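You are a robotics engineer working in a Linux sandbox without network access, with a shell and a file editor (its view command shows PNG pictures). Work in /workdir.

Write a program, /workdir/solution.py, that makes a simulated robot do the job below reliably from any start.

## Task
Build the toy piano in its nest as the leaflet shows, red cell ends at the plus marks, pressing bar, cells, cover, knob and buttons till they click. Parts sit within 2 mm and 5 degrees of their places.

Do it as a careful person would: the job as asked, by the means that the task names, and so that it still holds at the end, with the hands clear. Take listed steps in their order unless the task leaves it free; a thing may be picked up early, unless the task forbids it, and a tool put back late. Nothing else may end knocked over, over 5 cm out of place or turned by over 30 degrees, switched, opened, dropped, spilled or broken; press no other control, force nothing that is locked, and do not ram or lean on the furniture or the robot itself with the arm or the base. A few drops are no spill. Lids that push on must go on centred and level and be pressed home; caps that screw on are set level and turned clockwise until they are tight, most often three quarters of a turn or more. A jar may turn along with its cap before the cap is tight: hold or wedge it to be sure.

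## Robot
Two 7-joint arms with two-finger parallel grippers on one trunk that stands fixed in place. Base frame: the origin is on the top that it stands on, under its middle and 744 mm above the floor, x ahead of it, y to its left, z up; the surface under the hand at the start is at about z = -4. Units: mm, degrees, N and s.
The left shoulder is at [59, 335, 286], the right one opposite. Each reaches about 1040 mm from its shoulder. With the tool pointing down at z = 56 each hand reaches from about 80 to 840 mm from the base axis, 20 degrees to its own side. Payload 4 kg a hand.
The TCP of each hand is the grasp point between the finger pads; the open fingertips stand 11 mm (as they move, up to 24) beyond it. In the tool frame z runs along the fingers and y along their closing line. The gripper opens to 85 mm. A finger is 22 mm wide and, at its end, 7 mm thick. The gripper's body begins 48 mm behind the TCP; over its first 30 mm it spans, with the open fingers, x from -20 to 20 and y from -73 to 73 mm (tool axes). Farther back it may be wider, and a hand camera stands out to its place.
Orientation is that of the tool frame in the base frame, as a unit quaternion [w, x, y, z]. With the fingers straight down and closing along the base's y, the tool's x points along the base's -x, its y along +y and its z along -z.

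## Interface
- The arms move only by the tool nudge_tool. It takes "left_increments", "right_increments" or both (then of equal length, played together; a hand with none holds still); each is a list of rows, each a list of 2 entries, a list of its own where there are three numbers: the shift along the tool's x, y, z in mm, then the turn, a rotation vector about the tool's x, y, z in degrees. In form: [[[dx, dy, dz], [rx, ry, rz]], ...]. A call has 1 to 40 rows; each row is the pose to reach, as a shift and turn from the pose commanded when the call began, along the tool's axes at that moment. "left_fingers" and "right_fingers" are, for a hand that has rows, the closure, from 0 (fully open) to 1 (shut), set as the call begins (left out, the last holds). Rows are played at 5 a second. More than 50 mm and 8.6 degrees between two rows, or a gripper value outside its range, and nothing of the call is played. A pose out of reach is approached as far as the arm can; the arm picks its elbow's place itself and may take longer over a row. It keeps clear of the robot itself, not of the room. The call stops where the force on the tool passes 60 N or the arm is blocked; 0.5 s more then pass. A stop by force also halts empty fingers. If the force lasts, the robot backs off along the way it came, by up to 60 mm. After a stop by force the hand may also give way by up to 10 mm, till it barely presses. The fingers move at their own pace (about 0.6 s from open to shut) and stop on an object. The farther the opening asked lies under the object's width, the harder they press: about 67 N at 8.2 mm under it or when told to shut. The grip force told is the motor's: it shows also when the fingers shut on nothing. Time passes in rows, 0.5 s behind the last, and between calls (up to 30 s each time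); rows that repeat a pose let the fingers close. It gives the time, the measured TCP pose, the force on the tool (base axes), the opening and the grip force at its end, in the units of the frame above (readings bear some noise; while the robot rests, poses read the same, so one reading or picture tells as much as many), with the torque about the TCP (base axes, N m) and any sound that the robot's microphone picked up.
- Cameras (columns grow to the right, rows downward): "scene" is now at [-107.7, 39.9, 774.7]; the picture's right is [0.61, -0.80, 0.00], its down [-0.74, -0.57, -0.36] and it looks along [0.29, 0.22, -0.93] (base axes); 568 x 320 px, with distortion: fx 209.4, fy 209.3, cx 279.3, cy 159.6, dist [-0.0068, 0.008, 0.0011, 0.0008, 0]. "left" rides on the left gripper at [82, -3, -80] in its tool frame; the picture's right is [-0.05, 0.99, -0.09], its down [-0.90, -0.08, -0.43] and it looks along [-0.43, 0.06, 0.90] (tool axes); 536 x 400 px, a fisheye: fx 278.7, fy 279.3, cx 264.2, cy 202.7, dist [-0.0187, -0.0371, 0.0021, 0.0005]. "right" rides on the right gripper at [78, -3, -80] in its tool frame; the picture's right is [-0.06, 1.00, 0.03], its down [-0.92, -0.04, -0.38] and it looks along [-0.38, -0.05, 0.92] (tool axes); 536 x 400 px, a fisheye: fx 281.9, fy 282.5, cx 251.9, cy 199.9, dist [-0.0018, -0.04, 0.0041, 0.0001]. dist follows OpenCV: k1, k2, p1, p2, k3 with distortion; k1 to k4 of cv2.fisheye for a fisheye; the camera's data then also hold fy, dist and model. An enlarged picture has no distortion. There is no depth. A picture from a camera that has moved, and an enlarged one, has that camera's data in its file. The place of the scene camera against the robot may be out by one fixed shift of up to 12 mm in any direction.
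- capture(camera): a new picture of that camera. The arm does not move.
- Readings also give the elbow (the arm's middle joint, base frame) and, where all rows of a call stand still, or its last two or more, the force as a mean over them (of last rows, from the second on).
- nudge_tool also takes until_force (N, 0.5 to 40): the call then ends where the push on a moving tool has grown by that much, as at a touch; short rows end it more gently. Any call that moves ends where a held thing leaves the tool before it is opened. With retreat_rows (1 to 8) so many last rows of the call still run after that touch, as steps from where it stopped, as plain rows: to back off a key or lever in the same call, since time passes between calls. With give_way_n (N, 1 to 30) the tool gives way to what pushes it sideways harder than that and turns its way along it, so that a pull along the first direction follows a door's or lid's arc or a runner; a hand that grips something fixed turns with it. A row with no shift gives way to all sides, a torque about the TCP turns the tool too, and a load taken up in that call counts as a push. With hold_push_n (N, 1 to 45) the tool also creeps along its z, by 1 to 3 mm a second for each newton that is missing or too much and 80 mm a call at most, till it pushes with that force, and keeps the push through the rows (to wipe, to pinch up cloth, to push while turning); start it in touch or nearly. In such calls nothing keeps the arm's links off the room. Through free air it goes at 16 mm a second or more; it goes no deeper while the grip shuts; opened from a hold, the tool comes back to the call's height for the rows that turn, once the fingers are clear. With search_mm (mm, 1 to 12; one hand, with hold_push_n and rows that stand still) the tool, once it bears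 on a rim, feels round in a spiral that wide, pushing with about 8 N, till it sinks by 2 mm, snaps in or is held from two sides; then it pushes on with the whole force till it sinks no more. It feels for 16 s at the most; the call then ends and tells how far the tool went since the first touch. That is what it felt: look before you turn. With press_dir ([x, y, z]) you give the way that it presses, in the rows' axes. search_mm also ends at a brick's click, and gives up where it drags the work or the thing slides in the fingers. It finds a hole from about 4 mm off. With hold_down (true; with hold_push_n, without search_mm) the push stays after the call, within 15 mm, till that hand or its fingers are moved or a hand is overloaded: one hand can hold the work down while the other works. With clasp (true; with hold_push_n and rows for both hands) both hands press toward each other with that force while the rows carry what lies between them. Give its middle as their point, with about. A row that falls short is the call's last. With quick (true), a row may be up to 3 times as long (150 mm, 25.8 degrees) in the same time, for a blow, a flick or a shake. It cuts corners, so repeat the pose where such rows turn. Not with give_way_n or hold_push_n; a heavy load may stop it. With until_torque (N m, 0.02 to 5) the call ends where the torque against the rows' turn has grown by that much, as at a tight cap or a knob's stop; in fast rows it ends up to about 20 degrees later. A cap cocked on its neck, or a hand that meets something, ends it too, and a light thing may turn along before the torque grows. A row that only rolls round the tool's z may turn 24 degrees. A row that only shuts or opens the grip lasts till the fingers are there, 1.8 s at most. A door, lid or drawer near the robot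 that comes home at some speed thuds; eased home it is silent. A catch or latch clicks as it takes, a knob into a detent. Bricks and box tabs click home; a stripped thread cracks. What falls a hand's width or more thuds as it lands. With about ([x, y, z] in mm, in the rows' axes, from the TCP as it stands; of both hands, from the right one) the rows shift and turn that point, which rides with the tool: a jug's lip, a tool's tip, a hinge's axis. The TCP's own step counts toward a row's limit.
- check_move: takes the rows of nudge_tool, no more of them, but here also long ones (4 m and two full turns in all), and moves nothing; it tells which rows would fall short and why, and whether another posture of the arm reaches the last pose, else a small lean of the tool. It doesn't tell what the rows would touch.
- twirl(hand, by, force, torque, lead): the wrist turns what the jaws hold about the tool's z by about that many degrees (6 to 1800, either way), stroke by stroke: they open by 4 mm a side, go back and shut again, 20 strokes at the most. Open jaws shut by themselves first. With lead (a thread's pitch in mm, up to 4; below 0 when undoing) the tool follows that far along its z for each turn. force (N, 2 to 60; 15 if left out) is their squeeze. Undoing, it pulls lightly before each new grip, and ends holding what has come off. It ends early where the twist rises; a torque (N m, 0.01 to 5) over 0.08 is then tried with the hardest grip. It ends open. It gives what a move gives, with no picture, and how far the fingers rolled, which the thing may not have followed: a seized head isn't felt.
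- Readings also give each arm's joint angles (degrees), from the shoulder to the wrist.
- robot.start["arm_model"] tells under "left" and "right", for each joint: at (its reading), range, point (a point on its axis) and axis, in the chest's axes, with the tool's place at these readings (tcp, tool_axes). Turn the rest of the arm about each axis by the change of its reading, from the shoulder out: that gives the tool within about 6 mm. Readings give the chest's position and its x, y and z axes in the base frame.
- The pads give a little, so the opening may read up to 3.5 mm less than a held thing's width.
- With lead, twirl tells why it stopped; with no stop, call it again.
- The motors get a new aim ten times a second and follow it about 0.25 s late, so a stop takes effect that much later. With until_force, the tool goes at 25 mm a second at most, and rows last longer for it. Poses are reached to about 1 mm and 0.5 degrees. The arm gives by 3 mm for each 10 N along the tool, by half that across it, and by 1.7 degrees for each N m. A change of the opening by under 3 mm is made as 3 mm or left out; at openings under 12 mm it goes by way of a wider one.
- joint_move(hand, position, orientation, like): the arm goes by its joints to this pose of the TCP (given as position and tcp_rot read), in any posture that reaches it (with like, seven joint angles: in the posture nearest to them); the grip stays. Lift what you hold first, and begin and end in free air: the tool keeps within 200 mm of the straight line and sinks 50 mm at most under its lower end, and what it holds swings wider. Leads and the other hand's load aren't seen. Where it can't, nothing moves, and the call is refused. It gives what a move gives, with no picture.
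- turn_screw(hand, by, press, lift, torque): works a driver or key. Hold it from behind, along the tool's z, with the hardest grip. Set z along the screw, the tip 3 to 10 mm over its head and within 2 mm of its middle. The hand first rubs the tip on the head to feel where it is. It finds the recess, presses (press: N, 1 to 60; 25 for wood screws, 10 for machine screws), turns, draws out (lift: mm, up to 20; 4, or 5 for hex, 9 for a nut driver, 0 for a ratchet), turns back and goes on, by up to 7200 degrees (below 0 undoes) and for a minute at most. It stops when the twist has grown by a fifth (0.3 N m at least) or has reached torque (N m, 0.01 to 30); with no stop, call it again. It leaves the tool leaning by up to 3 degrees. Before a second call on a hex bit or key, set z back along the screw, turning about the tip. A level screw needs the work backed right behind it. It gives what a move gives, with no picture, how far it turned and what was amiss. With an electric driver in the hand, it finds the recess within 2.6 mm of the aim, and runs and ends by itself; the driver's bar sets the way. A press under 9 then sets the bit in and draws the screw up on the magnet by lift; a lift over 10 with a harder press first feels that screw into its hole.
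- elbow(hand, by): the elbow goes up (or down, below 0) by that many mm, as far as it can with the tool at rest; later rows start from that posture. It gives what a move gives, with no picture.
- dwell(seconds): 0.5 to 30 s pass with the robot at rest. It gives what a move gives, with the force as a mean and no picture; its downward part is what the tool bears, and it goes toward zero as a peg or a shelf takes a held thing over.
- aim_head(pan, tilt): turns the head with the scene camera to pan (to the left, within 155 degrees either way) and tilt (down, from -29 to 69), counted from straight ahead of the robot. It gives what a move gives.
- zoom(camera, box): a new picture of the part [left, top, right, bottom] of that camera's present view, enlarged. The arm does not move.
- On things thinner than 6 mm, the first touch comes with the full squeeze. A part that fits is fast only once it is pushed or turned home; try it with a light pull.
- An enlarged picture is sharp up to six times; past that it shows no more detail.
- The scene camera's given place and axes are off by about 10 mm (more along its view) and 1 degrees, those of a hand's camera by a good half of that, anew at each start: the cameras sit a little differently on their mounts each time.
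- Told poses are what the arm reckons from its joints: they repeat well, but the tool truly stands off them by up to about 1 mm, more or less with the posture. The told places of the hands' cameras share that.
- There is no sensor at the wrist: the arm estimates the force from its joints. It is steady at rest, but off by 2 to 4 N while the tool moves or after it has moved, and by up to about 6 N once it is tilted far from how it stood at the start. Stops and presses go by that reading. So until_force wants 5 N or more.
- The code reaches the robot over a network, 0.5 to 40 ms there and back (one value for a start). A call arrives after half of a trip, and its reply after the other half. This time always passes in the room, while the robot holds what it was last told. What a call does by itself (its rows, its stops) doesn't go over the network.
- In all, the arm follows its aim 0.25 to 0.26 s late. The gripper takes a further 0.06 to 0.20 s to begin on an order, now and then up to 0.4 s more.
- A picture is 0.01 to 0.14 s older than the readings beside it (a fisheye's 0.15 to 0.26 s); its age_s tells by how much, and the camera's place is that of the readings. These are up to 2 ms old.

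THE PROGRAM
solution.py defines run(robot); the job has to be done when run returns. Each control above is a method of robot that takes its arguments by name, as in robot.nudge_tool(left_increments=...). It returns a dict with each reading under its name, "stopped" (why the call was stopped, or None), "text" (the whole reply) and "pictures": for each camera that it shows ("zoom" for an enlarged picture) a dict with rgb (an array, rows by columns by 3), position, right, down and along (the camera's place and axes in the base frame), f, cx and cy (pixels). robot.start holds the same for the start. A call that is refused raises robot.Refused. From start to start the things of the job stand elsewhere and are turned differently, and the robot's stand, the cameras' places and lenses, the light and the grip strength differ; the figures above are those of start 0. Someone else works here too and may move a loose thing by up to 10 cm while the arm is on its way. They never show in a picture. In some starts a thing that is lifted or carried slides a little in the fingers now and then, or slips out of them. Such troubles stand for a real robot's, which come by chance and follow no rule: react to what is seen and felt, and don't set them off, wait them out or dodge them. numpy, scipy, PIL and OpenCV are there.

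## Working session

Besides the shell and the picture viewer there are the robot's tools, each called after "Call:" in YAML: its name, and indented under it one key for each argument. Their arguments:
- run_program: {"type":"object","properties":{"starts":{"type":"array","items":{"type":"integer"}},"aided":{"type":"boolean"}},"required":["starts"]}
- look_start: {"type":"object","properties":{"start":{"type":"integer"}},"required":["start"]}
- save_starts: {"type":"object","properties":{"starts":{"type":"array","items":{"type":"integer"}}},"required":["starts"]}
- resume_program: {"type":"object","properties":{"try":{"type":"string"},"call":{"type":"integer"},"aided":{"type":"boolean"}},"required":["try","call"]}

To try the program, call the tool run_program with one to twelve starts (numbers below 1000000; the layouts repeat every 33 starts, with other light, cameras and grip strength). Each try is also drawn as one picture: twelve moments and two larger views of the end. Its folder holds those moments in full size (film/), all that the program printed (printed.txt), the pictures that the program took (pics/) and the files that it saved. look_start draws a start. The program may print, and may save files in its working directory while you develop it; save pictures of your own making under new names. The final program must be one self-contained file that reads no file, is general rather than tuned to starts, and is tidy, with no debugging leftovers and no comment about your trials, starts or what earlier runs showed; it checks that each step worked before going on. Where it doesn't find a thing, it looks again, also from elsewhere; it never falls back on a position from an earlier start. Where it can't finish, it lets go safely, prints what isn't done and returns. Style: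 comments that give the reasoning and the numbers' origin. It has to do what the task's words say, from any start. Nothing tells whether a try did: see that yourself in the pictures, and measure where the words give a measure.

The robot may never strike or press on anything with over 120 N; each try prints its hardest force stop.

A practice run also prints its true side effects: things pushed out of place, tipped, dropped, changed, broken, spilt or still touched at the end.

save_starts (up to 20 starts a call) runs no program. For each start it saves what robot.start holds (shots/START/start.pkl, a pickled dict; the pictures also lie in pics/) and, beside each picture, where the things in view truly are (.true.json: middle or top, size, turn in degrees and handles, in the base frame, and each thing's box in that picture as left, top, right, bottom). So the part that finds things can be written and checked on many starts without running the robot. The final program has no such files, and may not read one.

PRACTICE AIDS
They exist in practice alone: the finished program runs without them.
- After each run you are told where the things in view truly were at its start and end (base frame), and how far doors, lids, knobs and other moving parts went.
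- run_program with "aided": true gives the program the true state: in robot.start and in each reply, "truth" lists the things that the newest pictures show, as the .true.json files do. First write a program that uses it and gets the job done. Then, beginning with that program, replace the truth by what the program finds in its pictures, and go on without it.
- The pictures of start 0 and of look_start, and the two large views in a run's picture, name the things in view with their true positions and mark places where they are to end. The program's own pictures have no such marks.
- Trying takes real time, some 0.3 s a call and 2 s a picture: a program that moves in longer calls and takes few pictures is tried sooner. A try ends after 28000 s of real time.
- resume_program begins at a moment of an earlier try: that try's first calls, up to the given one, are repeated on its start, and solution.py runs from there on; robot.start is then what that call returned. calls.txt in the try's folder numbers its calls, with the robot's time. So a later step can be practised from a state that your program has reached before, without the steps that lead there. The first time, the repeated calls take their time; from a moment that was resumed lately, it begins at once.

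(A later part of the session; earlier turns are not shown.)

```bash
cd /workdir && cat src/f_arm.py
```

```text
# ---------------------------------------------------------------------------
# The arms: what they reach, what they must keep clear of, and how they move and look.
# ---------------------------------------------------------------------------
WIDE = 85.2                     # the opening read with the fingers fully open
DOWN = np.diag([1.0, -1, -1, 1])


class Setback(Exception):
    """A step did not work out; the text says what was seen or felt."""


class Lost(Exception):
    """A step cannot be done at all."""


def hand_pose(heading, tilt):
    """The tool with its camera toward the heading and the fingers leaning that way by tilt."""
    return turn(Z * heading) @ turn(Y * -tilt) @ DOWN


def raised(T, height):
    """The tool moved up by that much, in the plane of its pads."""
    return shift(unit(Z - T[:3, 1] * T[2, 1]) * height) @ T


def zyz(R):
    return np.degrees([np.arctan2(R[1, 2], R[0, 2]), np.arccos(np.clip(R[2, 2], -1, 1)),
                       np.arctan2(R[2, 1], -R[2, 0])])


def straight(A, B, step):
    """Poses from A (left out) to B, at most step mm and a sixth of that in degrees apart."""
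    distance, angle = gap(A, B)
    count = int(max(distance, angle * 6) / step) + 1
    return [blend(A, B, (i + 1) / count) for i in range(count)]


class Rig:
    """The robot with its newest readings."""

    def __init__(self, robot):
        self.robot = robot
        self.readings = dict(robot.start)
        self.clicked = False

    def call(self, name, **arguments):
        try:
            reply = getattr(self.robot, name)(**arguments)
        except self.robot.Refused as refusal:
            raise Setback(f"{name} was refused: {refusal}") from None
        self.readings.update(reply)
        self.clicked |= any(sound in str(reply.get("heard")) for sound in ("snap", "click"))
        return reply


@dataclass
class Room:
    """The table's height, the middle of the leaflet's foot, and the robot's own columns (x, y, radius)."""
    table: float
    leaflet: np.ndarray
    columns: list
    tallest: float = 50.0       # the cover with its handle, while it lies on the table

    def allow_for(self, body):
        self.tallest = max(self.tallest, body.world(body.shape.corners())[:, 2].max() - self.table)

    def clearance(self, balls):
        """The least gap between these balls (x, y, z, radius) and what stands up from the table."""
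        x, y, z = apply(inv(self.leaflet), balls[:, :3]).T
        # The sheet is 420 mm wide, stands 265 high and leans back by 30 degrees against the wall;
        # another kit's leaflet stands in line with it on the right. A window sill juts out just above the wrist's height.
        beside = np.minimum(np.abs(x) - 212, 630 - x)
        gaps = [np.maximum.reduce([beside, z - 275, 0.5 * z - 0.866 * y]), 170 - y, np.maximum(140 - y, 280 - z)]
        gaps += [np.hypot(balls[:, 0] - a, balls[:, 1] - b) - r for a, b, r in self.columns]
        return float(np.min(np.array(gaps) - balls[:, 3]))


class Arm:
    def __init__(self, rig, side):
        self.rig, self.side = rig, side
        self.sign = 1 if side == "left" else -1
        model = rig.readings["arm_model"][side]
        points = np.vstack([model["point"], model["tcp"]]) + rig.readings["chest position"]
        self.shoulder = np.append(points[0, :2], points[1, 2])
        self.upper, self.fore, self.hand = np.linalg.norm(points[3::2] - points[1:-1:2], axis=1)
        self.lens = rig.readings["pictures"][side]
        self.told_mount = inv(self.pose) @ camera_pose(self.lens)
        self.correction = np.eye(4)     # from the camera's told pose to its true one
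        self.load = None                # the held part, in the tool frame
        self.droop = 0.0                # how far its ends hang down
        self.aim, self.aim_readings = self.pose, 1      # the pose commanded, and how many readings tell it
        self.room = self.other = None
        self.parked = False

    def read(self, name):
        return np.array(self.rig.readings[f"{self.side}_{name}"], float)

    @property
    def pose(self):
        T = shift(self.read("position"))
        T[:3, :3] = Rotation.from_quat(np.roll(self.read("tcp_rot"), -1)).as_matrix()
        return T

    @property
    def opening(self):
        return float(np.clip(self.read("opening"), 0, WIDE))

    @property
    def holding(self):
        """Empty fingers bear no force, unless they have shut on each other."""
        return self.read("grip_force") > 1 and self.opening > 0.6

    @property
    def mount(self):
        return self.told_mount @ self.correction

    # Reach ---------------------------------------------------------------
    def wrist(self, T):
        return T[:3, 3] - self.hand * T[:3, 2] - self.shoulder

    def bend(self, T):
        squares = np.sum(self.wrist(T) ** 2) - self.upper ** 2 - self.fore ** 2
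        return np.degrees(np.arccos(np.clip(squares / (2 * self.upper * self.fore), -1, 1)))

    def joints_for(self, T, swivel):
        """Shoulder and wrist are ball joints, so the elbow's swivel from straight up fixes all seven angles."""
        line, bend = unit(self.wrist(T)), self.bend(T)
        out = turn(line * swivel)[:3, :3] @ unit(Z - line * line[2])
        upper = unit(line * (self.upper + self.fore * np.cos(np.radians(bend)))
                     + out * self.fore * np.sin(np.radians(bend)))
        hinge = np.cross(out, line)
        frame = np.column_stack([np.cross(hinge, upper), hinge, upper])
        first = zyz(frame)
        if abs(first[2]) > 90:
            first = first * (1, -1, 1) + (180, 0, 180)
        last = zyz((frame @ turn(Y * bend)[:3, :3]).T @ T[:3, :3]) + (0, 0, 180)
        return wrap(np.r_[first * (-self.sign, 1, self.sign), bend, last * (self.sign, 1, self.sign)])

    def posture(self, T):
        """Joint angles a few degrees inside their ranges, and how strained they are; None if out of reach."""
        bend = self.bend(T)
        if 20 < bend < 142.5:
            for swivel in (0, 10, -10, 20, -20, 32, -32):
                q = self.joints_for(T, swivel)
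                if abs(q[4]) < 125 and 15 < q[5] < 112 and abs(q[6]) < 168:
                    return q, abs(swivel) + max(0, bend - 137) * 3 + max(0, 38 - bend)
        return None

    def strain(self, opening, T, *others):
        """The cost of working at T, infinite unless it and the other poses can be reached."""
        posture = self.posture(T)
        room = self.clearance(T, opening)
        if posture is None or room < -4 or any(self.posture(U) is None for U in others):
            return np.inf
        return posture[1] + max(0, abs(posture[0][6]) - 150) + max(0, 15 - room) + 3 * self.parked

    def balls(self, T, opening=None, load=None):
        """Balls (x, y, z, radius) that fill the fingers, palm, camera and wrist, and mark a load's edges."""
        opening = self.opening if opening is None else opening
        tip = fingertip(opening)
        rows = [(0, g * y, z, r) for g in (-1, 1) for y, z, r in (
            (opening / 2 + 3, tip - 12, 12), (opening / 2 + 20, tip - 62, 22), (43 + opening / 10, -68, 22))]
        rows += [(0, 0, z, 48) for z in (-100, -170, -240, -310)] + [(80, 0, -90, 30)]
        if load is not None:
            corners = load.world(load.shape.corners())
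            rows += [(*p, 0) for p in np.linspace(corners[:4], corners[4:], 5).reshape(-1, 3)]
        rows = np.array(rows, float)
        rows[:, :3] = apply(T, rows[:, :3])
        return rows

    def clearance(self, T, opening=None, load=None):
        """The least gap between the room and the hand, its load or the forearm, which lies above the line to the shoulder."""
        forearm = [(*(self.shoulder + self.wrist(T) * (share, share, 1)), 45) for share in (0.9, 0.8, 0.7)]
        return self.room.clearance(np.vstack([self.balls(T, opening, load), forearm]))

    # Paths ---------------------------------------------------------------
    def chart(self, T, roll):
        """A pose as the wrist's bearing and radius, the height, the tool's lean, and its spin.

        Straight lines in these values stay within reach and wind the last joint (now at roll) the right way.
        """
        wrist = self.wrist(T)
        bearing = np.degrees(np.arctan2(wrist[1], wrist[0]))
        local = turn(Z * -bearing) @ T
        lean = unit(np.cross(-Z, local[:3, 2])) * (180 - tilt_of(local))
        near = -self.sign * roll
        spin = near + wrap(yaw_of(turn(-lean) @ local) - near)
        return np.array([bearing, np.hypot(*wrist[:2]), T[2, 3], lean[0], lean[1], spin])

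    def charted(self, values):
        bearing, radius, height, lean_x, lean_y, spin = values
        swing = turn(Z * bearing)
        T = swing @ turn((lean_x, lean_y, 0)) @ hand_pose(spin, 0)
        T[:3, 3] = self.shoulder + swing[:3, 0] * radius + self.hand * T[:3, 2]
        T[2, 3] = height
        return T

    def sweep(self, a, b):
        coarse = [self.charted(a + (b - a) * t) for t in np.linspace(0, 1, 7)]
        # A row may be 50 mm and 8.6 degrees long. A part is carried at half that speed.
        step = 44 if self.load is None else 22
        count = int(6 * max(max(d / step, angle / 7.8) for d, angle in map(gap, coarse, coarse[1:]))) + 1
        # A load that is level at both ends may dip in between.
        return [self.aloft(self.charted(a + (b - a) * (i + 1) / count)) for i in range(count)]

    def aloft(self, T):
        """The pose, raised if need be till hand and load pass over all that lies on the table."""
        balls = self.balls(T, load=self.load)
        lowest = np.min(balls[:, 2] - balls[:, 3]) - (self.droop if self.load else 0)
        return shift(Z * max(0, self.room.table + self.room.tallest + 14 - lowest)) @ T

    def route(self, A, B, roll, opening):
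        """The sweep from A to B, with a step aside at either end where it would graze something."""
        # The elbow's range lets the wrist be 246 to 729 mm from the shoulder, with a little to spare.
        spans = [246, 729] + [np.linalg.norm(self.wrist(T)) for T in (A, B)]

        def room_for(poses):
            if not all(min(spans) - 1 < np.linalg.norm(self.wrist(T)) < max(spans) + 1 for T in poses):
                return -1e3
            return min(self.clearance(T, opening, self.load) for T in poses)

        def asides(T, roll):
            """Ways from T into more open space, each with its length, its room and the values at its end."""
            here = self.chart(T, roll)
            forward, outward = -self.room.leaflet[:3, 1], unit((T[:3, 3] - self.shoulder) * (1, 1, 0))
            steps = (0 * Z, forward * 60, forward * 130, forward * 60 + Z * 150,
                     outward * 70, outward * 150, outward * (290 - here[1]), X * 80, X * 190)
            ends = [self.chart(shift(step) @ T, roll) for step in steps]
            for end in ends + [here + (-share * here[0], 60, 0, 0, 0, 0) for share in (0.4, 0.7)]:
                poses = [T] + self.sweep(here, end)
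                yield gap(T, poses[-1])[0], room_for(poses), poses, end

        wanted = min(12, room_for([A]) - 1, room_for([B]) - 1)
        tried = [(-np.inf, [])]
        pairs = itertools.product(asides(A, self.read("joint angles")[6]), asides(B, roll))
        for (_, room_a, out, a), (_, room_b, back, b) in sorted(pairs, key=lambda pair: pair[0][0] + pair[1][0]):
            if min(room_a, room_b) > max(room for room, _ in tried):
                between = self.sweep(a, b)
                tried.append((min(room_a, room_b, room_for(between)), out[1:] + between + back[-2::-1]))
            if tried[-1][0] >= wanted:
                break
        room, poses = max(tried, key=lambda pair: pair[0])
        if room < min(wanted, -5):
            raise Setback(f"the {self.side} hand has no free way")
        return poses

    # Moves ---------------------------------------------------------------
    def play(self, poses, opening=None, **options):
        """Plays these poses as rows.

        Rows count from the pose commanded, which is not told. The joints stick and slip around it
        by up to 0.6 mm at the tool, so it is taken as the mean of the readings since the last long move.
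        """
        back, poses = inv(self.aim), straight(self.aim, poses[0], 49) + poses[1:]
        options[f"{self.side}_increments"] = [[(back @ T)[:3, 3].tolist(), rotvec(back @ T).tolist()] for T in poses]
        if opening is not None:
            options[f"{self.side}_fingers"] = float(np.clip(1 - opening / WIDE, 0, 1))
        reply = self.rig.call("nudge_tool", **options)
        distance, angle = gap(self.aim, poses[-1])
        kept = distance < 100 and angle < 10 and self.near(poses[-1], 2) and not reply["stopped"]
        self.aim_readings = min(self.aim_readings + 1, 8) if kept else 1
        self.aim = blend(poses[-1], self.pose, 1 / self.aim_readings)
        if self.load is not None and not self.holding:
            raise Setback("it slipped out of the fingers")
        return reply

    def grip(self, opening):
        self.play([self.aim] * 3, opening)

    def close_on(self, width, squeeze):
        self.grip(max(0.0, width - squeeze) if width > 12 else 0.0)
        # The pads give, so the opening reads up to 3.5 mm low.
        if not (self.read("grip_force") > 5 and max(width - 4.5, 0.6) < self.opening < width + 3):
            raise Setback(f"the fingers closed to {self.opening:.1f} mm with {self.read('grip_force'):.0f} N "
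                          f"on a part {width:.1f} mm wide")

    def move(self, T, step=25, opening=None, **options):
        """A straight move. The repeated rows let the arm come to rest before a picture, which is 0.26 s old."""
        return self.play(straight(self.aim, T, step) + [T] * 2, opening, **options)

    def feel(self, T, step=5):
        """A slow move that ends at a touch; gives how far short it ended."""
        if "out of reach" in self.move(T, step, until_force=8)["text"] and not self.near(T, 3):
            raise Setback(f"the {self.side} hand fell short")
        return gap(self.pose, T)[0]

    def press(self, force, aside=0 * X, **options):
        """Pushes straight down with that force, and moves the aim that far aside meanwhile."""
        poses = [shift(aside * min(row / 3, 1)) @ self.aim for row in range(1, 7)]
        return self.play(poses, hold_push_n=force, press_dir=(-self.aim[2, :3]).tolist(), **options)

    def drag(self, way, force):
        """Goes that way at 15 mm a second, pushing down all the while."""
        poses = straight(self.aim, shift(way) @ self.aim, 3)
        for first in range(0, len(poses), 30):
            if self.play(poses[first:first + 30], hold_push_n=force, press_dir=(-self.aim[2, :3]).tolist())["stopped"]:
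                break

    def press_till_click(self, most):
        """Pushes harder step by step, with that many newtons at most, and then lightly again.

        A stretched arm bends under the load, and would drive the tool up to 9 mm aside, which cocks
        the part or slides off it. So each step takes back the drift and the side force (0.2 mm a
        newton) that the last one left, and half as much again for what it will bring. Past 5 mm
        in all, the elbow lags so far that the arm counts as blocked, and relaxes.
        """
        start, rest = self.pose, self.read("ft_force")
        taken_back = 0 * X
        for force in (15, 25, 35, 45):
            drift = ((self.pose - start)[:3, 3] - 0.2 * (self.read("ft_force") - rest)) * (1, 1, 0)
            if self.rig.clicked or force > most + 8 or np.linalg.norm(drift) > 6:
                break
            before, taken_back = taken_back, taken_back + 1.5 * drift
            taken_back *= 5 / max(np.linalg.norm(taken_back), 5)
            if self.press(min(force, most), before - taken_back)["stopped"] and not self.rig.clicked:
                taken_back = 0 * X
                self.press(min(force, most))
        if not self.rig.clicked and most > 45 and self.read("ft_force")[2] > 40:
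            # The stiffest catches take 42 N, and the force read may be 4 N off: 2 mm more give some 5 N more.
            self.move(shift(Z * -2) @ self.aim, 0.5)
        if self.read("ft_force")[2] > 14:
            self.press(8, taken_back)

    def ease(self):
        """Takes most of a push off, but not all, so as not to pull; the arm gives by 0.3 mm a newton."""
        for _ in range(3):
            if self.read("ft_force")[2] > 14:
                self.move(shift(Z * 0.3 * (self.read("ft_force")[2] - 6)) @ self.aim)

    def release(self, spare):
        """Opens by that much, and draws the fingers up along their pads. Openings under 12 mm would overshoot."""
        self.load = None
        self.ease()
        self.grip(max(self.opening + spare, 12.5))
        self.play(straight(self.aim, raised(self.aim, 28), 8))

    def travel(self, T, opening=None):
        """Goes to that pose, or as near above it as is clear of things, with the other arm out of the way."""
        self.other.park()
        self.parked = False
        self.fly(T, opening)

    def fly(self, T, opening=None):
        here, A, B = self.aim, self.aloft(self.aim), self.aloft(T)
        if self.posture(B) is None:
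            raise Setback(f"out of the {self.side} hand's reach")
        joints = self.posture(B)[0]
        poses = straight(here, A, 25 if self.load is None else 12) + self.route(A, B, joints[6], opening) + [B] * 3
        # At 22 rows a call, its whole turn stays under 180 degrees.
        for part in np.array_split(np.array(poses), (len(poses) + 21) // 22):
            reply = self.play(list(part), opening)
            if reply["stopped"] or not self.near(part[-1]):
                break
            # The arm lets its elbow drift aside, and may wind its shoulder up to the stops that way.
            if 40 < abs(self.read("joint angles")[2]) < 90:
                with suppress(Setback):
                    self.rig.call("elbow", hand=self.side, by=200)
                self.move(part[-1])
        wound = np.abs(self.read("joint angles")[[0, 2, 4]]) > (155, 125, 150)
        if not self.near(B) or wound.any():
            if np.linalg.norm(self.read("ft_force")) > 20 or "leant on" in reply["text"]:
                raise Setback(f"the {self.side} hand met something on its way")
            self.change_posture(B)

    def near(self, T, within=5):
        distance, angle = gap(self.pose, T)
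        return distance < within and angle < 0.4 * within

    def change_posture(self, T):
        """Goes by the joints where rows fall short; from higher up, since the tool may then sink by 50 mm."""
        high = shift(Z * 60) @ T
        joints = (self.posture(high) or self.posture(T))[0]
        self.move(shift(Z * 60) @ self.aloft(self.pose))
        quaternion = np.roll(Rotation.from_matrix(T[:3, :3]).as_quat(), 1)
        self.rig.call("joint_move", hand=self.side, position=high[:3, 3].tolist(),
                      orientation=quaternion.tolist(), like=joints.tolist())
        self.aim = self.pose
        self.move(T)
        if not self.near(T):
            raise Setback(f"the {self.side} hand fell short")

    def park(self):
        """Swings the arm out to its own side, above the height of the leaflets, so that the upper arm leans away too."""
        if not self.parked:
            spin = np.clip(self.chart(self.pose, self.read("joint angles")[6])[5], -140, 140)
            places = [self.charted([self.sign * 80, radius, 310, 0, 0, spin]) for radius in (460, 390, 320)]
            self.fly(max(places, key=lambda T: min(self.clearance(T), 40)))
            self.parked = True

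    # Pictures ------------------------------------------------------------
    def outlooks(self, point, distance, slant=12):
        """Poses within reach from which the camera sees that point, at a slant toward the fingers (which are at 40)."""
        ahead = np.array([-np.sin(np.radians(slant)), 0, np.cos(np.radians(slant))])
        found = []
        for heading, tilt in itertools.product(range(0, 360, 20), (0, 15, 30, 45)):
            T = shift(point) @ hand_pose(heading, tilt) @ shift(-self.mount[:3, 3] - ahead * distance)
            posture = self.posture(T)
            if posture and posture[1] < 12 and self.clearance(T, WIDE) > 25:
                found.append(T)
        return found

    def effort(self, T):
        """About how many rows the way there takes."""
        now = self.chart(self.pose, self.read("joint angles")[6])
        then = self.chart(T, self.joints_for(T, 0)[6])
        distance, angle = gap(self.pose, T)
        return max(distance / 44, angle / 7.8, abs(then[5] - now[5]) / 10) + 20 * self.parked

    def look(self, points):
        """An enlarged picture that holds these points, as far as the camera sees them."""
        lens = self.lens
        q = apply(inv(self.pose @ self.mount), points)
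        # The fisheye's frame ends at slopes of about 1.2 sideways and 0.85 up and down.
        limit = np.array([1.1, 0.85])
        slopes = np.clip(q[:, :2] / np.maximum(q[:, 2:], 1), -limit, limit)
        # Enlarged pictures are square, and gain nothing past six times.
        half = np.clip(np.ptp(slopes, axis=0).max() / 2, 0.17, 0.8)
        middle = np.clip((slopes.min(0) + slopes.max(0)) / 2, half - limit, limit - half)
        corners = middle + half * np.array([(-1, -1), (-1, 1), (1, -1), (1, 1)])
        angle = np.arctan(np.linalg.norm(corners, axis=1, keepdims=True))
        radius = angle * np.polyval(np.append(lens["dist"][::-1], 1), angle ** 2) * lens["f"]
        uv = np.clip(unit(corners) * radius + (lens["cx"], lens["cy"]), 0, lens["rgb"].shape[1::-1])
        box = [int(v) for v in np.sort(uv, axis=0)[1:3].ravel()]
        picture = self.rig.call("zoom", camera=self.side, box=box)["pictures"]["zoom"]
        told = camera_pose(picture)
        return View(picture, told @ self.correction, [Body(gripper_shape(self.opening), told @ inv(self.told_mount))])

    def look_over(self, body):
        """Pictures of all of the body; of a long one, in two halves to get more detail."""
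        corners = body.shape.corners()
        size, middle = np.ptp(corners, axis=0), corners.mean(0)
        corners = corners + 8 * np.sign(corners - middle)
        if size.max() < 80:
            return [self.look(body.world(corners))]
        along = size == size.max()
        return [self.look(body.world(np.where(along, half(corners, middle), corners))) for half in (np.minimum, np.maximum)]


def around(point, reach):
    return np.asarray(point, float) + reach * np.array([X, -X, Y, -Y])
```

```bash
cd /workdir && ls runs/068_start300 | head -40 && grep -n "bar\|BAR" runs/068_start300/dev.txt | cut -c1-200 | head -30; cat dev/hooks.py
```

```text
ck110.pkl
ck140.pkl
ck169.pkl
ck198.pkl
ck225.pkl
ck248.pkl
ck274.pkl
ck288.pkl
ck301.pkl
ck340.pkl
ck368.pkl
ck398.pkl
ck424.pkl
ck427.pkl
ck446.pkl
ck464.pkl
ck471.pkl
ck479.pkl
ck564.pkl
ck632.pkl
ck730.pkl
ck77.pkl
dev.txt
pics
printed.txt
solution.py
140:  86.1   spot 14 key bar 0.80[553 -77] 0.75[553 -78] 0.69[553 -77]
200: 168.8 PARTS ['contact board', 'dome strip', 'red key', 'orange key', 'yellow key', 'green key', 'teal key', 'blue key', 'purple key', 'pink key', 'key bar', 'speaker', 'cell 1', 'cell 2', 'cell 3
825: 735.2 TRY ck424 key bar 
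828: 739.9   spot 134 key bar 0.31[560 -76] 0.31[560 -77]
830: 739.9   spot 135 key bar 0.43[558 -66] 0.37[ 440 -118] 0.37[546   8] 0.29[648  96]
831: 739.9 SETBACK key bar: it is not where it was thought to be
832: 739.9 TRY ck427 key bar astray
841: 754.7 FALLEN #454 key bar [138, 137, 136] sc 0.79 n 1176 [559.7  -75.33   0.45] up [-0.01 -0.    1.  ] cpu 7 [([560.0, -75.0, 1.0], 0)]
842: 754.7   spot 138 key bar 0.42[438 -96] 0.38[560 -62] 0.32[422 -22] 0.26[424 -42] 0.26[ 574 -108] 0.25[554  -8] 0.21[572 -44] 0.25[546  38]
843: 754.7 PLAN key bar [559.7  -75.33   0.45] tilt 0 SLIDE
855: 805.0 TRY ck446 key bar astray
863: 817.0 FALLEN #458 key bar [141, 140, 139] sc 0.42 n 1134 [461.75 224.71   1.49] up [-0.01  0.97 -0.23] cpu 6 []
864: 817.0   spot 141 key bar 0.33[472 237] 0.30[470 233] 0.29[460 305] 0.27[482 175] 0.27[472 217] 0.26[456 301] 0.26[460 293] 0.23[484 167]
865: 817.0 PLAN key bar [461.75 224.71   1.49] tilt 103 left Pinch [0 0 4] 8 90 0 51 sp8 loc [-299.  195.   -6.] yaw 179 sl -0 lean -13 
900: 843.9 SETBACK key bar: it slipped out of the fingers
903: 846.5 TRY ck464 key bar astray
910: 857.7 FALLEN #488 key bar [145, 144, 143] sc 0.26 n 1140 [408.81 -14.44  26.02] up [-0.17  0.98 -0.  ] cpu 8 []
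912: 857.7   spot 146 key bar 0.29[528  29] 0.36[532 -13] 0.38[542 -71] 0.28[218   1]
913: 857.7 SETBACK key bar: it is not where it was thought to be
914: 857.7 TRY ck471 key bar astray
922: 879.3 FALLEN #493 key bar [149, 148, 147] sc 0.03 n 1162 [ 419.6  -133.82    8.85] up [0.   0.91 0.41] cpu 6 []
924: 879.3   spot 150 key bar 0.45[550 -71] 0.26[384 -35] 0.31[432  -7] 0.31[ 408 -247] 0.36[ 566 -141] 0.30[ 354 -257] 0.35[ 562 -137] 0.33[550 -65]
925: 879.3 SETBACK key bar: it is not where it was thought to be
926: 879.3 TRY ck479 key bar astray
931: 891.1   spot 151 key bar 0.31[ 388 -248] 0.27[  36 -426]
936: 896.3   spot 152 key bar 0.28[220 256] 0.24[398 -26]
940: 899.7   spot 153 key bar 0.27[157  84] 0.31[ 199 -122]
945: 906.5   spot 154 key bar 0.39[555 -58] 0.34[547 -12] 0.33[469 188] 0.34[ 571 -126] 0.29[553 -30] 0.32[657  48] 0.28[539  10]
949: 911.3   spot 155 key bar 0.48[ 310 -426] 0.37[ 302 -412] 0.42[ 568 -160] 0.32[ 282 -362] 0.31[ 336 -482]
952: 917.2   spot 156 key bar 0.40[463 211] 0.33[439 237] 0.33[443 235] 0.29[481 177] 0.29[483 177] 0.27[379 503]

# ======== dev hooks ========
import pickle as _pk, time as _tm, traceback as _tb, sys as _sys
np.set_printoptions(suppress=True,linewidth=200,precision=2)
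LOG=[]; _memo={}; _keep=[]; _OUT=open('dev.txt','w'); RIG=[None]; NV=[0]
def D(*a):
    _print('%6.1f'%(RIG[0].readings['time'] if RIG[0] else 0),*a,file=_OUT,flush=True)
def _conv(o):
    if isinstance(o,(Shape,View)):
        if o.__dict__.get('_rec',(0,))[0]!=id(o):
            d={k:v for k,v in o.__dict__.items() if k!='_rec'}
            if isinstance(o,View):
                d={k:v for k,v in d.items() if k in('rgb','f','centre','size','pose','blockers','n','who','time')}; d['rgb']=cv2.imencode('.png',o.rgb)[1].tobytes()
            o._rec=(id(o),{'__c':type(o).__name__,**_conv(d)})
        return o._rec[1]
    if isinstance(o,Body): return {'__c':'Body',**_conv(o.__dict__)}
    if isinstance(o,dict): return {k:_conv(v) for k,v in o.items()}
    if isinstance(o,(list,tuple)): return [_conv(v) for v in o]
    if isinstance(o,np.ndarray): return o.copy()
    return o
Shape.__getstate__=lambda s:{k:v for k,v in s.__dict__.items() if k!='_rec'}
def _who(n=2):
    f=_sys._getframe(n); out=[]
    while f and len(out)<3:
        if not f.f_code.co_name.startswith(('<','_')): out.append(f.f_code.co_name)
        f=f.f_back
    return '<'.join(out)
_look=Arm.look
def _look2(self,*a,**k):
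    v=_look(self,*a,**k); v.n=NV[0]; NV[0]+=1; v.who=self.side+' '+_who(); v.time=self.rig.readings['time']; LOG.append(('view',_conv(v),self.rig.readings.get('truth'))); D(' view',v.n,v.who); return v
Arm.look=_look2
_fit=fit
def fit(body,views,doubt,others=(),search=None,**k):
    r=_fit(body,views,doubt,others,search,**k); E=inv(body.pose)@r.pose
    if _who().startswith(('pinned_down','marks_found')) or 'fallen' in _who() or 'refined' in _who() or (_who().startswith('best_fit') and len(body.shape.rows)==len(STRIP.shape.rows)): return r
    LOG.append(('fit',_conv(dict(body=body,views=views,doubt=doubt,others=list(others),search=search,**k)),_conv(r),_who()))
    D('  fit#%d'%(len(LOG)-1),_who(),[getattr(v,'n',-1) for v in views],'sc %.2f n %d'%(r.score,r.count),'d',E[:3,3],rotvec(E),'s %.3f'%r.scale); return r
_bf=best_fit
def best_fit(kind,body,views,doubt,others=(),**k):
    r=_bf(kind,body,views,doubt,others,**k); E=inv(body.pose)@r.pose
    if kind is STRIP:
        LOG.append(('fit',_conv(dict(body=replace(body,shape=r.shape),views=views,doubt=doubt,others=list(others),**k)),_conv(r),_who()))
        D('  fit#%d'%(len(LOG)-1),_who(),[getattr(v,'n',-1) for v in views],'sc %.2f n %d'%(r.score,r.count),'d',E[:3,3],rotvec(E),'curl',[c for c in range(-60,30) if strip_shape(c) is r.shape])
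    return r
_spot=spot
def spot(view,part,*a,**k):
    r=_spot(view,part,*a,**k)
    if r: D('  spot',view.n,part.name,' '.join('%.2f%s'%(b.score,b.middle[:2].round().astype(int)) for b in r))
    return r
_call=Rig.call
def _call2(self,name,**a):
    RIG[0]=self
    try: r=_call(self,name,**a)
    except Setback as e: D('REFUSED',e); raise
    self.n=getattr(self,'n',0)+1
    if name in('nudge_tool','joint_move','elbow'):
        h=a.get('hand') or ('left' if 'left_increments' in a else 'right')
        extra={k:v for k,v in r.items() if 'joints allow' not in k and 'stops so far' not in k and not k.startswith(('left_','right_','chest','head')) and k not in('text','time','pictures','truth','stopped')}
        D('   c%d'%self.n,name[:5],h[0],_who(3),len(a.get(h+'_increments',[])),{k:np.round(np.float64(v),2).tolist() for k,v in a.items() if not k.endswith(('increments','fingers')) and name=='nudge_tool'} or '','p',r[h+'_position'],'F',r[h+'_ft_force'],'o',r[h+'_opening'],r[h+'_grip_force'],'q',np.round(r[h+'_joint angles']).astype(int).tolist(),('STOP '+str(r['stopped'])) if r['stopped'] else '',extra or '')
    return r
Rig.call=_call2
_print=print
def print(*a,**k):
    if 'DROPS' not in globals(): _print(*a,**k)
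    if not k: D('SETBACK' if 'is built' not in str(a[0]) else 'DONE',*a)
def _wrap(cls,name,before=None,after=None):
    f=getattr(cls,name)
    def _w(*a,**k):
        if before: before(*a)
        r=f(*a,**k)
        if after: after(r,*a)
        return r
    setattr(cls,name,_w)
class _P(_pk.Pickler):
    def persistent_id(s,o):
        if o is RIG[0].robot: return 'robot'
        if isinstance(o,Kind): return [k for k,v in globals().items() if v is o][0]
        if isinstance(o,type) and globals().get(o.__name__) is o: return o.__name__
def _ck(job,part):
    job.rig.readings['pictures']=None; job.rig.readings.pop('truth',None)
    for a in job.arms: a.lens={**a.lens,'rgb':np.zeros(a.lens['rgb'].shape[:2]+(0,))}
    if not any(e[0]=='base' for e in LOG):
        LOG.append(('base',_conv(job.table.base))); D('PARTS',[p.name for p in job.parts],[yaw_of(p.seat) for p in job.parts if p.kind is CELL],job.piano.scale,job.piano.pose[:3,3],yaw_of(job.piano.pose))
    with open('ck%d.pkl'%job.rig.n,'wb') as f: _P(f).dump(job)
    D('TRY ck%d'%job.rig.n,part.name,'astray'*part.astray)
_wrap(Job,'advance',_ck)
def _plan(r,job,part,v):
    c,s=r
    if c is None: return D("PLAN",part.name,part.body.middle,"tilt 0 SLIDE")
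    m=c.manner; D('PLAN',part.name,part.body.middle,'tilt %.0f'%tilt_of(part.body.pose),m.arm.side,type(m.grip).__name__,np.array(m.grip.place),m.grip.width,m.heading,m.tilt,'%.0f'%c.cost,'sp%d'%c.spare,'loc',job.piano.local(part.body.middle).round(),'yaw %.0f'%yaw_of(inv(job.piano.pose)@part.body.pose),'sl %.0f'%-apply(inv(c.take),np.append(m.grip.place,0)[:3]*part.body.scale)[0],'lean %.0f'%np.degrees(np.arcsin((part.body.pose@c.take)[2,1])),'' if s is None else ('ASIDE',s[:3,3]))
_wrap(Job,'plan',None,_plan)
_fallen=fallen
def fallen(views,part,guess,piano):
    t=_tm.process_time(); r=_fallen(views,part,guess,piano); LOG.append(('fallen',_conv(dict(views=views,others=[piano],kind=part.kind.name,hue=part.hue,guess=guess)),_conv(r),''))
    D('FALLEN #%d'%(len(LOG)-1),part.name,[v.n for v in views],'sc %.2f n %d'%(r.score,r.count),r.middle,'up',r.pose[2,:3],'cpu %.0f'%(_tm.process_time()-t),[(t['centre'],t['tilt']) for t in RIG[0].readings.get('truth') or [] if t['name'].split()[-1]==part.kind.name.split()[-1] and np.linalg.norm(t['centre']-r.middle)<60]); return r
if 'DROPS' in globals():
    _play=Arm.play; _cur=[None]; _wrap(Job,'advance',lambda j,p:_cur.__setitem__(0,p))
    _goal={}; _done=[]
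    def _ins(job,p,arm):
        if _done.count(p.name)<globals().get('NDROP',1) and any(n in p.name for n in DROPS):
            _done.append(p.name); rng=np.random.default_rng(int(abs(arm.pose[0,3])*10+RIG[0].readings['time']*10)); seat=job.seat(p).pose[:2,3]
            _goal[p.name]=(seat,np.linalg.norm((arm.pose@arm.load.pose)[:2,3]-seat)*(1-rng.uniform(*globals().get('SHARE',(0.3,0.97)))))
    _wrap(Job,'insert',_ins)
    def _play2(self,poses,opening=None,**o):
        if self.load and _cur[0].name in _goal:
            seat,d=_goal[_cur[0].name]; ks=[k for k,T in enumerate(poses) if np.linalg.norm((T@self.load.pose)[:2,3]-seat)<d+25]
            if ks:
                k=max(ks[0],1); del _goal[_cur[0].name]; _play(self,poses[:k]); D('DROPPED',_cur[0].name); return _play(self,poses[k:k+4]+[poses[:k+4][-1]]*2,max(self.opening+8,12.5))
        return _play(self,poses,opening,**o)
    Arm.play=_play2
if 'CK' in globals():
    def run(robot):
        import io,base64,zlib
        u=_pk.Unpickler(io.BytesIO(zlib.decompress(base64.b64decode(CK)))); u.persistent_load=lambda k: robot if k=='robot' else globals()[k]
        job=u.load(); RIG[0]=job.rig; job.rig.readings.update(robot.start); job.table.bare=np.uint8(job.table.bare)
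        for p in job.parts:
            for k,v in Part('',KEY,None).__dict__.items(): p.__dict__.setdefault(k,v)
        if 'FALL' in globals():
            for a in job.arms: a.aim,a.aim_readings,a.load=a.pose,1,None; a.parked=a.pose[2,3]>290 and abs(a.pose[1,3])>600
            p=[p for p in job.parts if p.name==FALL[0]][0]
            p.body=Body(p.kind.laid,flat(*FALL[1:3],job.room.table+20,FALL[3]),job.piano.scale); p.astray=p.located=p.dropped=True
            if p.kind.long:
                b=job.table.sightings[p.looks][0]; p.home=flat(*b.pose[:3,3],yaw_of(b.pose)); job.table.forget(b)
        if 'resumed' in globals(): return resumed(job)
        job.table.unseen,un=job.table.unseen*0,job.table.unseen
        def _once(j,p):
            if un is not None and not hasattr(j,'_u'): j._u=1; j.table.unseen=un
        job.__dict__.pop('_u',None); _wrap(Job,'install',_once); job.build()
_inst=Job.install
def _inst2(self,part):
    if not part.seated and self.parts.index(part)<globals().get('UPTO',99):
        try: _inst(self,part)
        except Lost as e:
            if 'GOON' not in globals(): raise
            D('LOST',e)
Job.install=_inst2
_run=run
def run(robot):
    t=_tm.process_time()
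    try: _run(robot)
    except BaseException: D(_tb.format_exc()); _print(_tb.format_exc().splitlines()[-1])
    finally:
        _pk.dump(LOG,open('log.pkl','wb')); D('END cpu %.0f'%(_tm.process_time()-t),'views',NV[0])
if 'WATCH' in globals():
    _wrap(Rig,'call',None,lambda r,*a: (t:=[(t['centre'],t['tilt'],t['yaw'],t['foot_top_z']) for t in (RIG[0].robot.capture(camera=WATCH[1]).get('truth') or []) if WATCH[0] in t['name']]) and D('     T',t) if a[1]=='nudge_tool' and len(_who(4).split('fly'))==1 else None)
```

```bash
cd /workdir && cat src/h_kit.py && grep -n "def bar_shape" -A22 src/c_models.py && grep -n "def racked_bar" -A40 src/i_find.py
```

```text
# ---------------------------------------------------------------------------
# The parts: how each kind is held, and where each one belongs.
# ---------------------------------------------------------------------------
HUES = dict(red=3, orange=26, yellow=50, green=129, teal=179, blue=224, purple=268, pink=332)
ROUND = 15      # a round part counts as looking the same after every turn of so many degrees


@dataclass(frozen=True)
class Grip:
    """Where the pads take an upright part. Lengths are in the part's own frame, at scale 1."""
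    width: float            # between the pads
    tips: float             # the height down to which the fingertips reach
    top: float              # the part's height there
    place: tuple = (0, 0)
    heading: int = 0        # the way that the held faces run
    cost: float = 0.0
    slack: float = 1.6      # how far short of that the fingertips may stop

    @property
    def depth(self):
        return self.top - self.tips

    def shifted(self, *offsets):
        """This grip, and the same at these offsets along x, for where something is in the way."""
        return [replace(self, place=(x, self.place[1]), cost=20 * (abs(x) > abs(offsets[0]))) for x in offsets]


@dataclass(frozen=True)
class Pinch:
    """Where the pads may take a part that lies anyhow, from any side that is square to their closing line."""
    place: tuple
    line: tuple
    width: float
    reach: float            # how far beyond that place the fingertips go
    play: float = 6.0       # how far off the pads' middle that place may be
    depth: float = 10.0
    slack: float = 3.0


@dataclass(eq=False)
class Kind:
    name: str
    shape: Shape
    repeat: int             # the turn after which it looks the same
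    grips: list
    pinches: list
    entry: float            # how far above its seat it meets the pins or rims that guide it
    rest: float = 3.0       # about how high above the table its origin waits
    squeeze: float = 9.0    # how far under its width the fingers are told to close
    drop: float = 0.0       # how far above its seat it is let go, where the fingers have no room lower down
    droop: float = 0.0      # how far its ends hang down in the hand, as they swing
    clicks: bool = False

    @property
    def size(self):
        return self.shape.size

    @property
    def long(self):
        return self.repeat == 180

    @property
    def laid(self):
        """Its shape on a flat surface; the strip's own is that in which it sags between the rails of its rack."""
        return strip_shape() if self is STRIP else self.shape

    def misfit(self, body, seat, proud=0):
        """How far the body is off that seat, in mm or degrees, leaving out so much height and turns that do not show."""
        off, half = inv(seat.pose) @ body.pose, self.repeat / 2
        off[2, 3] -= np.clip(off[2, 3], 0, proud)
        spin = 0 if self.repeat == ROUND else abs((yaw_of(off) + half) % self.repeat - half)
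        return max(np.linalg.norm(off[:3, 3]), tilt_of(off) - 1, spin - 1)


def along(*sections):
    """Pinches every 14 mm along a long part, from (height of the middle, line, width, reach)."""
    return [Pinch((x, 0, z), tuple(line), width, reach) for x in span(42, 14) for z, line, width, reach in sections]


def all_round(diameter, height, reach):
    return ([Pinch((0, 0, height / 2), tuple(turn(Z * yaw)[:3, 0]), diameter, reach) for yaw in range(0, 180, ROUND)]
            + [Pinch((0, 0, height / 2), tuple(Z), height, 0)])


# The board and the rubber strip are held by their edges, so gently, and deep, since the pads ride up
# over less than 2 mm; the board between two of the base's fins. A key's body has neighbours 2 mm
# away, but the stems are 20 mm apart. The plain bar is held off its middle, so that the camera sees
# one of its ends. The rings around the speaker and the buttons are 6 mm high.
BOARD = Kind("contact board", board_shape(), 180, Grip(22, -2.3, 1.6).shifted(14, -14, 42, -42),
             along((0.8, Y, 22, 3), (0.8, Z, 1.6, -3)), 10.6, rest=13.6, squeeze=3.5, drop=7.5)
STRIP = Kind("dome strip", strip_shape(8), 180, [Grip(16, -2.3, 2.8, slack=3.5)],
             along((1.4, Y, 16, 3), (4.4, Z, 8.8, 2)), 9, rest=7, squeeze=3.5, drop=3.5, droop=45)
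KEY = Kind("key", key_shape(), 360,
           [Grip(8.1, 5, 13.75, (0, -22), 90, slack=4), Grip(25.8, 4, 14, (0, -72), 90, 30, slack=5)],
           [Pinch((0, y, 7), tuple(line), *rest) for y, line, *rest in (
               (-22, X, 8.1, 2, 4), (-22, Z, 13.75, 3), (-55, X, 25.8, 2), (-55, Z, 14, -3), (-75, X, 25.8, 2))], 14, rest=2)
BAR = Kind("key bar", bar_shape(), 180, Grip(14, 1.5, 8).shifted(28, 56),
           along((4, Y, 14, 3), (4, Z, 8, 1)), 7.5, rest=13.6, clicks=True)
SPEAKER = Kind("speaker", speaker_shape(), ROUND, [Grip(39.6, 6, 12)], all_round(39.6, 12, 0), 6, squeeze=5, drop=3)
CELL = Kind("cell", cell_shape(), 360, Grip(14.3, -3.5, 3.5).shifted(0, 20, -20) + [Grip(50.4, -3.5, 3.5, (0, 0), 90, 20)],
            [Pinch((x, 0, 0), tuple(turn(X * roll)[:3, 1]), 14.3, 3.5) for x in span(24, 12) for roll in (0, 25, -25)]
            + [Pinch((0, 0, 0), tuple(X), 50.4, 3)], 12.3, rest=12, clicks=True)
COVER = Kind("cover", cover_shape(), 360, Grip(8.6, 7.5, 24, (0, 9.3), slack=4).shifted(0, 25, -25),
             [Pinch((0, 9.3, 14), tuple(Y), 8.6, 5)], 8, rest=22.7, clicks=True)
BUTTON = Kind("button", cap_shape(8.95, 12.85, 6.8, 15.7), ROUND, [Grip(17.9, 7, 12.85)],
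              all_round(17.9, 14, -0.5), 6, rest=4, clicks=True)
KNOB = Kind("knob", cap_shape(12.45, 13.4, 11.1, 15.2), ROUND, [Grip(24.9, 5, 13.4, slack=3.5)],
            all_round(24.9, 14, 0), 9, rest=4, clicks=True)


@dataclass(eq=False)
class Part:
    name: str
    kind: Kind
    seat: np.ndarray        # its pose on the base
    colour: str = None
    hue: float = None       # the middle of the hues in which it is sought
    body: Body = None       # where it was last known to be
    home: np.ndarray = None     # where it was first found
    located: bool = False   # whether it should still be there
    astray: bool = False    # whether it has fallen, and may lie on any face
    dropped: bool = False   # whether no hand has gone for it since it fell
    seated: bool = False
    detours: int = 0        # how often it has been set down on the way
    failures: list = field(default_factory=list)    # the manners of holding it that did not work out
    bumps: list = field(default_factory=list)       # where the fingers met something beside it

    @property
    def looks(self):
        """The same for parts that can stand in for each other."""
        return self.kind.name, self.colour

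    def slip_cost(self, tilt):
        """Off a flat surface, only the corners of tilted pads get hold of the board's thin edges."""
        racked = not self.astray or self.home is not None and gap(self.body.pose, self.home)[0] < 8
        return 0 if self.kind is not BOARD or racked or tilt_of(self.body.pose) > 10 else 4 * max(0, 20 - abs(tilt))


def parts_list(hues, redness):
    """The parts in the leaflet's order, with the colours read from it and the cells turned to the plus marks."""
    def coloured(kind, seats, seen, names):
        _, order = linear_sum_assignment(wrap(np.subtract.outer(seen, [HUES[name] for name in names])) ** 2)
        return [Part(f"{names[i]} {kind.name}", kind, seat, names[i], HUES[names[i]]) for i, seat in zip(order, seats)]

    names = list(HUES)
    return [Part(BOARD.name, BOARD, shift(0, -72, 2.05)),
            Part(STRIP.name, STRIP, shift(0, -72, 3.65)),
            *coloured(KEY, [shift(x, 0, 12.8) for x in KEY_X], hues[:8], names),
            Part(BAR.name, BAR, shift(0, 0, 25.6)),
            Part(SPEAKER.name, SPEAKER, shift(-96, 39, 0)),
            *[Part(f"cell {i + 1}", CELL, flat(x, 41, 10.9, 0 if redness[i] > 0 else 180)) for i, x in enumerate(CELL_X)],
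            Part(COVER.name, COVER, shift(0, 19, 38.7)),
            *coloured(KNOB, [shift(94, 27, 38.7)], hues[11:], names),
            *coloured(BUTTON, [shift(x, -14, 38.7) for x in SOCKET_X], hues[8:11], names)]


116:def bar_shape():
117-    s = Shape(0.6)
118-    s.box((-122, -7, 0), (122, 7, 8), 1.2, step=1.5)
119-    for x in (-116, 116):
120-        s.hole(x, 2.2, 8)
121-    return s
122-
123-
124-def speaker_shape():
125-    s = Shape(1.0)
126-    s.drum((0, 0, 0), 19.8, 12)
127-    s.circle((0, 0, 0), 19.8, -90, 0)
128-    s.circle((0, 0, 12), 19.8, 90, 0)
129-    return s
130-
131-
132-def cell_shape():
133-    """Origin in the middle, the red end toward +x."""
134-    s = Shape(0.8)
135-    s.drum((-25.2, 0, 0), 7.13, 49.2, axis=0)
136-    s.circle((-25.2, 0, 0), 7.13, -90, 0, axis=0, rounding=0.4)
137-    s.circle((24, 0, 0), 7.13, 90, 0, axis=0, rounding=0.4)
138-    s.circle((7.9, 0, 0), 7.13, 0, 0, axis=0)
182:def racked_bar(rough, views, table):
183-    """The bar, from a view from above and a slanting one. Each of its ends is on its rail, or has come off it onto the table."""
184-    found, sight = [], rough.middle - views[0].eye
185-    for height, pitch in ((BAR.rest, 0), (8, 4), (8, -4), (0, 0)):
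186-        origin = rough.pose[:3, 3] + sight * (table + height - rough.pose[2, 3]) / sight[2]
187-        body = replace(rough, pose=flat(*origin, yaw_of(rough.pose)) @ turn(Y * pitch))
188-        body = fit(sighted(body, views[0]), views, (0, 1, 2, 0, 1, 0.5, 0), widths=(0.8, 0.5, 0.3),
189-                   search=(0, span(3, 0.5), span(4, 0.5), 0, span(1.5, 0.25), span(1, 0.25), 0))
190-        found.append(best_fit(BAR, centred(body), views, freedom(BAR, 1, 1, 1), widths=(0.5, 0.3, 0.2)))
191-    return max(found, key=lambda body: body.score * marks_found(BAR, body, views, (0.5, 0.5, 0, 0, 0, 0, 0)))
192-
193-
194-def postures(kind):
195-    """The ways in which a fallen part may lie, each as a shape and a turn from standing upright."""
196-    # A cell looks the same all round, and the bar the same from below.
197-    rolls = {CELL: [0], COVER: [0], BAR: range(-60, 120, 30)}.get(kind, range(0, 360, 30))
198-    turns = [turn((Y if kind is KEY else X) * roll) for roll in rolls]
199-    if kind.repeat == ROUND:
200-        turns = [np.eye(4), DOWN] + [turn(Z * yaw) @ turn(X * tilt) for yaw in range(0, 360, 30) for tilt in (40, 90, 140)]
201-    # The limp strip may also sag between two things or hang over one.
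202-    bent = [(strip_shape(curl), turn(X * roll)) for curl in (-25, -12, 12, 25) for roll in (0, 180) if kind is STRIP]
203-    return [(kind.laid, attitude) for attitude in turns] + bent
204-
205-
206-def fallen(views, part, guess, piano):
207-    """The part, lying anyhow within some 40 mm of the guess, from views from several sides."""
208-    kind = part.kind
209-    level = guess.pose[2, 3] - kind.rest
210-    roughs = [(rough, view) for view in views
211-              for rough in outlines(view, kind, part.hue, level, guess.scale, guess.middle, 30) if apart(rough, guess) < 70]
212-    roughs.sort(key=lambda pair: -pair[0].score * (0.1 + purity(pair[1], kind, part.hue, pair[0])))
213-    # One dark gap can take all of the first places, so the best match that runs another way (by 8 degrees) counts as well.
214-    roughs = [(rough, view) for i, (rough, view) in enumerate(roughs)
215-              if i < 4 or all(abs(rough.pose[:3, 0] @ other.pose[:3, 0]) < 0.99 for other, _ in roughs[:i])]
216-    swing = min(1000 / kind.size, 15)
217-    spread = np.array([4 + 10 * kind.long, 4, 10, 10, 15 if kind is KEY else swing, swing / 2])
218-
219-    def sought(body, view, heading, share):
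220-        """The least sure direction is the line of sight."""
221-        axes = shift(body.middle) @ toward(view.eye - body.middle) @ turn(Z * heading)
222-        return shaken(replace(body, pivot=inv(body.pose) @ axes), views, spread * share)
```

```bash
cd /workdir && sed -n 825,858p runs/068_start300/dev.txt | cut -c1-260; ls runs/068_start300/pics | sed -n 135,150p; cat dev/p.py
```

```text
 735.2 TRY ck424 key bar 
 739.9    c425 nudge l fly<travel<look_from 18  p [556.9, -37.6, 203.7] F [-0.7, -1.0, 0.5] o 85.2 0.0 q [12, 45, -37, 70, 17, 61, 35]  
 739.9  view 134 left look_from<inspect<advance
 739.9   spot 134 key bar 0.31[560 -76] 0.31[560 -77]
 739.9  view 135 left look_about<settle<inspect
 739.9   spot 135 key bar 0.43[558 -66] 0.37[ 440 -118] 0.37[546   8] 0.29[648  96]
 739.9 SETBACK key bar: it is not where it was thought to be
 739.9 TRY ck427 key bar astray
 746.0    c428 nudge l fly<travel<look_from 19  p [430.2, -55.7, 172.0] F [-0.2, -1.4, 1.1] o 85.2 0.1 q [100, 39, 47, 112, 36, 22, -97]  
 747.8    c429 elbow l travel<look_from<examine 0  p [430.2, -55.8, 172.0] F [-1.3, -2.0, -1.0] o 85.2 0.1 q [85, 33, 23, 111, 60, 33, -118]  {'left hand out of reach, approached as far as the arm can': 'row 1'}
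 748.9    c430 nudge l move<fly<travel 3  p [430.0, -55.8, 171.7] F [-1.3, -2.0, -1.0] o 85.2 0.1 q [85, 33, 23, 111, 60, 33, -118]  
 748.9  view 136 left look_from<examine<advance
 752.4    c432 nudge l fly<travel<look_from 13  p [570.2, -54.9, 219.5] F [-0.2, -1.8, 0.3] o 85.2 0.0 q [31, 52, -18, 43, 14, 87, -43]  
 752.4  view 137 left look_from<examine<advance
 754.7    c434 nudge l fly<travel<look_from 8  p [520.3, -56.3, 216.4] F [0.2, 0.2, 0.3] o 85.2 0.1 q [38, 37, -13, 74, 22, 61, -57]  
 754.7  view 138 left look_from<examine<advance
 754.7 FALLEN #454 key bar [138, 137, 136] sc 0.79 n 1176 [559.7  -75.33   0.45] up [-0.01 -0.    1.  ] cpu 7 [([560.0, -75.0, 1.0], 0)]
 754.7   spot 138 key bar 0.42[438 -96] 0.38[560 -62] 0.32[422 -22] 0.26[424 -42] 0.26[ 574 -108] 0.25[554  -8] 0.21[572 -44] 0.25[546  38]
 754.7 PLAN key bar [559.7  -75.33   0.45] tilt 0 SLIDE
 769.5    c436 nudge l fly<travel<finger_on 22  p [557.1, -79.0, 72.5] F [-1.0, -1.1, 0.1] o 0.0 35.2 q [23, 64, -41, 56, 36, 70, 63]  
 771.4    c437 elbow l travel<finger_on<slide_out 0  p [557.2, -79.3, 71.9] F [-1.1, -1.5, 1.3] o 0.0 34.8 q [34, 58, -9, 57, 5, 65, 79]  {'left hand out of reach, approached as far as the arm can': 'row 1'}
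 772.5    c438 nudge l move<fly<travel 3  p [557.4, -79.1, 71.8] F [-0.8, -1.3, 1.7] o 0.0 35.2 q [34, 58, -9, 56, 5, 65, 79]  
 774.8    c439 nudge l move<feel<finger_on 9 {'until_force': 8.0} p [557.3, -80.0, 40.2] F [-0.2, -1.5, 1.5] o 0.0 35.3 q [34, 61, -9, 57, 5, 63, 79]  
 777.5    c440 nudge l move<feel<finger_on 10 {'until_force': 8.0} p [557.9, -80.0, 29.3] F [0.3, -1.6, 2.4] o 0.0 34.8 q [34, 62, -9, 58, 6, 61, 79] STOP stopped in row 10 (left hand): the force on the tool changed by as much as was asked; the commanded pose 
 779.2    c441 nudge l press<slide_out<advance 6 {'hold_push_n': 10.0, 'press_dir': [-0.05, -0.0, 1.0]} p [558.4, -80.9, 29.2] F [-1.0, 0.2, 10.0] o 0.0 35.0 q [34, 62, -9, 58, 6, 61, 78]  
 785.8    c442 nudge l drag<slide_out<advance 30 {'hold_push_n': 10.0, 'press_dir': [-0.05, -0.0, 1.0]} p [542.9, 3.6, 29.3] F [0.3, -6.1, 8.6] o 0.0 34.8 q [27, 54, -10, 76, 7, 50, 83]  
 792.3    c443 nudge l drag<slide_out<advance 30 {'hold_push_n': 10.0, 'press_dir': [-0.05, 0.01, 1.0]} p [523.6, 97.0, 21.0] F [0.4, -4.7, 7.9] o 0.0 34.8 q [18, 49, -11, 90, 8, 42, 88]  
 798.8    c444 nudge l drag<slide_out<advance 30 {'hold_push_n': 10.0, 'press_dir': [-0.05, 0.0, 1.0]} p [506.8, 184.0, 21.0] F [0.6, -3.8, 10.3] o 0.0 35.0 q [8, 45, -12, 100, 10, 36, 94]  
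 803.3    c445 nudge l drag<slide_out<advance 20 {'hold_push_n': 10.0, 'press_dir': [-0.05, -0.0, 1.0]} p [496.2, 242.1, 20.9] F [-0.5, -5.2, 11.3] o 0.0 35.0 q [0, 44, -14, 105, 12, 34, 100]  
 805.0    c446 nudge l move<slide_out<advance 6  p [493.6, 245.0, 40.8] F [-0.6, -1.9, -1.6] o 0.0 35.1 q [0, 41, -14, 105, 11, 37, 100]  
 805.0 TRY ck446 key bar astray
 808.2    c447 nudge l fly<travel<look_from 13  p [495.8, 200.1, 193.0] F [-0.2, -0.5, 0.2] o 85.2 0.1 q [-3, 29, -30, 94, 16, 61, 129]  
 808.2  view 139 left look_from<examine<advance
 811.6    c449 nudge l fly<travel<look_from 14  p [508.3, 214.6, 194.3] F [-1.3, -2.2, -0.6] o 85.2 0.0 q [11, 27, -5, 93, 3, 60, 52]  
233_zoom.json
233_zoom.png
235_zoom.json
235_zoom.png
239_zoom.json
239_zoom.png
247_zoom.json
247_zoom.png
248_zoom.json
248_zoom.png
249_zoom.json
249_zoom.png
251_zoom.json
251_zoom.png
252_zoom.json
252_zoom.png
# p.py cols size run:index ...   montage of a run's own zoom pictures (index into sorted list, or cNNN = first at/after call)
import sys,glob,cv2,numpy as np
cols,size=int(sys.argv[1]),int(sys.argv[2]); ims=[]
for a in sys.argv[3:]:
    if ':' in a: r,a=a.split(':')
    fs=sorted(glob.glob('runs/%s/pics/*_zoom.png'%r),key=lambda f:int(f.split('/')[-1].split('_')[0]))
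    f=fs[int(a)] if a[0]!='c' else [f for f in fs if int(f.split('/')[-1].split('_')[0])>=int(a[1:])][0]
    im=cv2.resize(cv2.imread(f),(size,size),interpolation=cv2.INTER_AREA)
    cv2.putText(im,r[-3:]+' '+f.split('/')[-1][:-9],(3,16),0,0.6,(0,255,255),2); ims.append(im)
while len(ims)%cols: ims.append(ims[0]*0)
cv2.imwrite('v/a.png',np.vstack([np.hstack(ims[i:i+cols]) for i in range(0,len(ims),cols)]))
```

```bash
cd /workdir && python dev/p.py 2 600 068_start300:c425 c430 c432 c434
```

```text
(no output)
```

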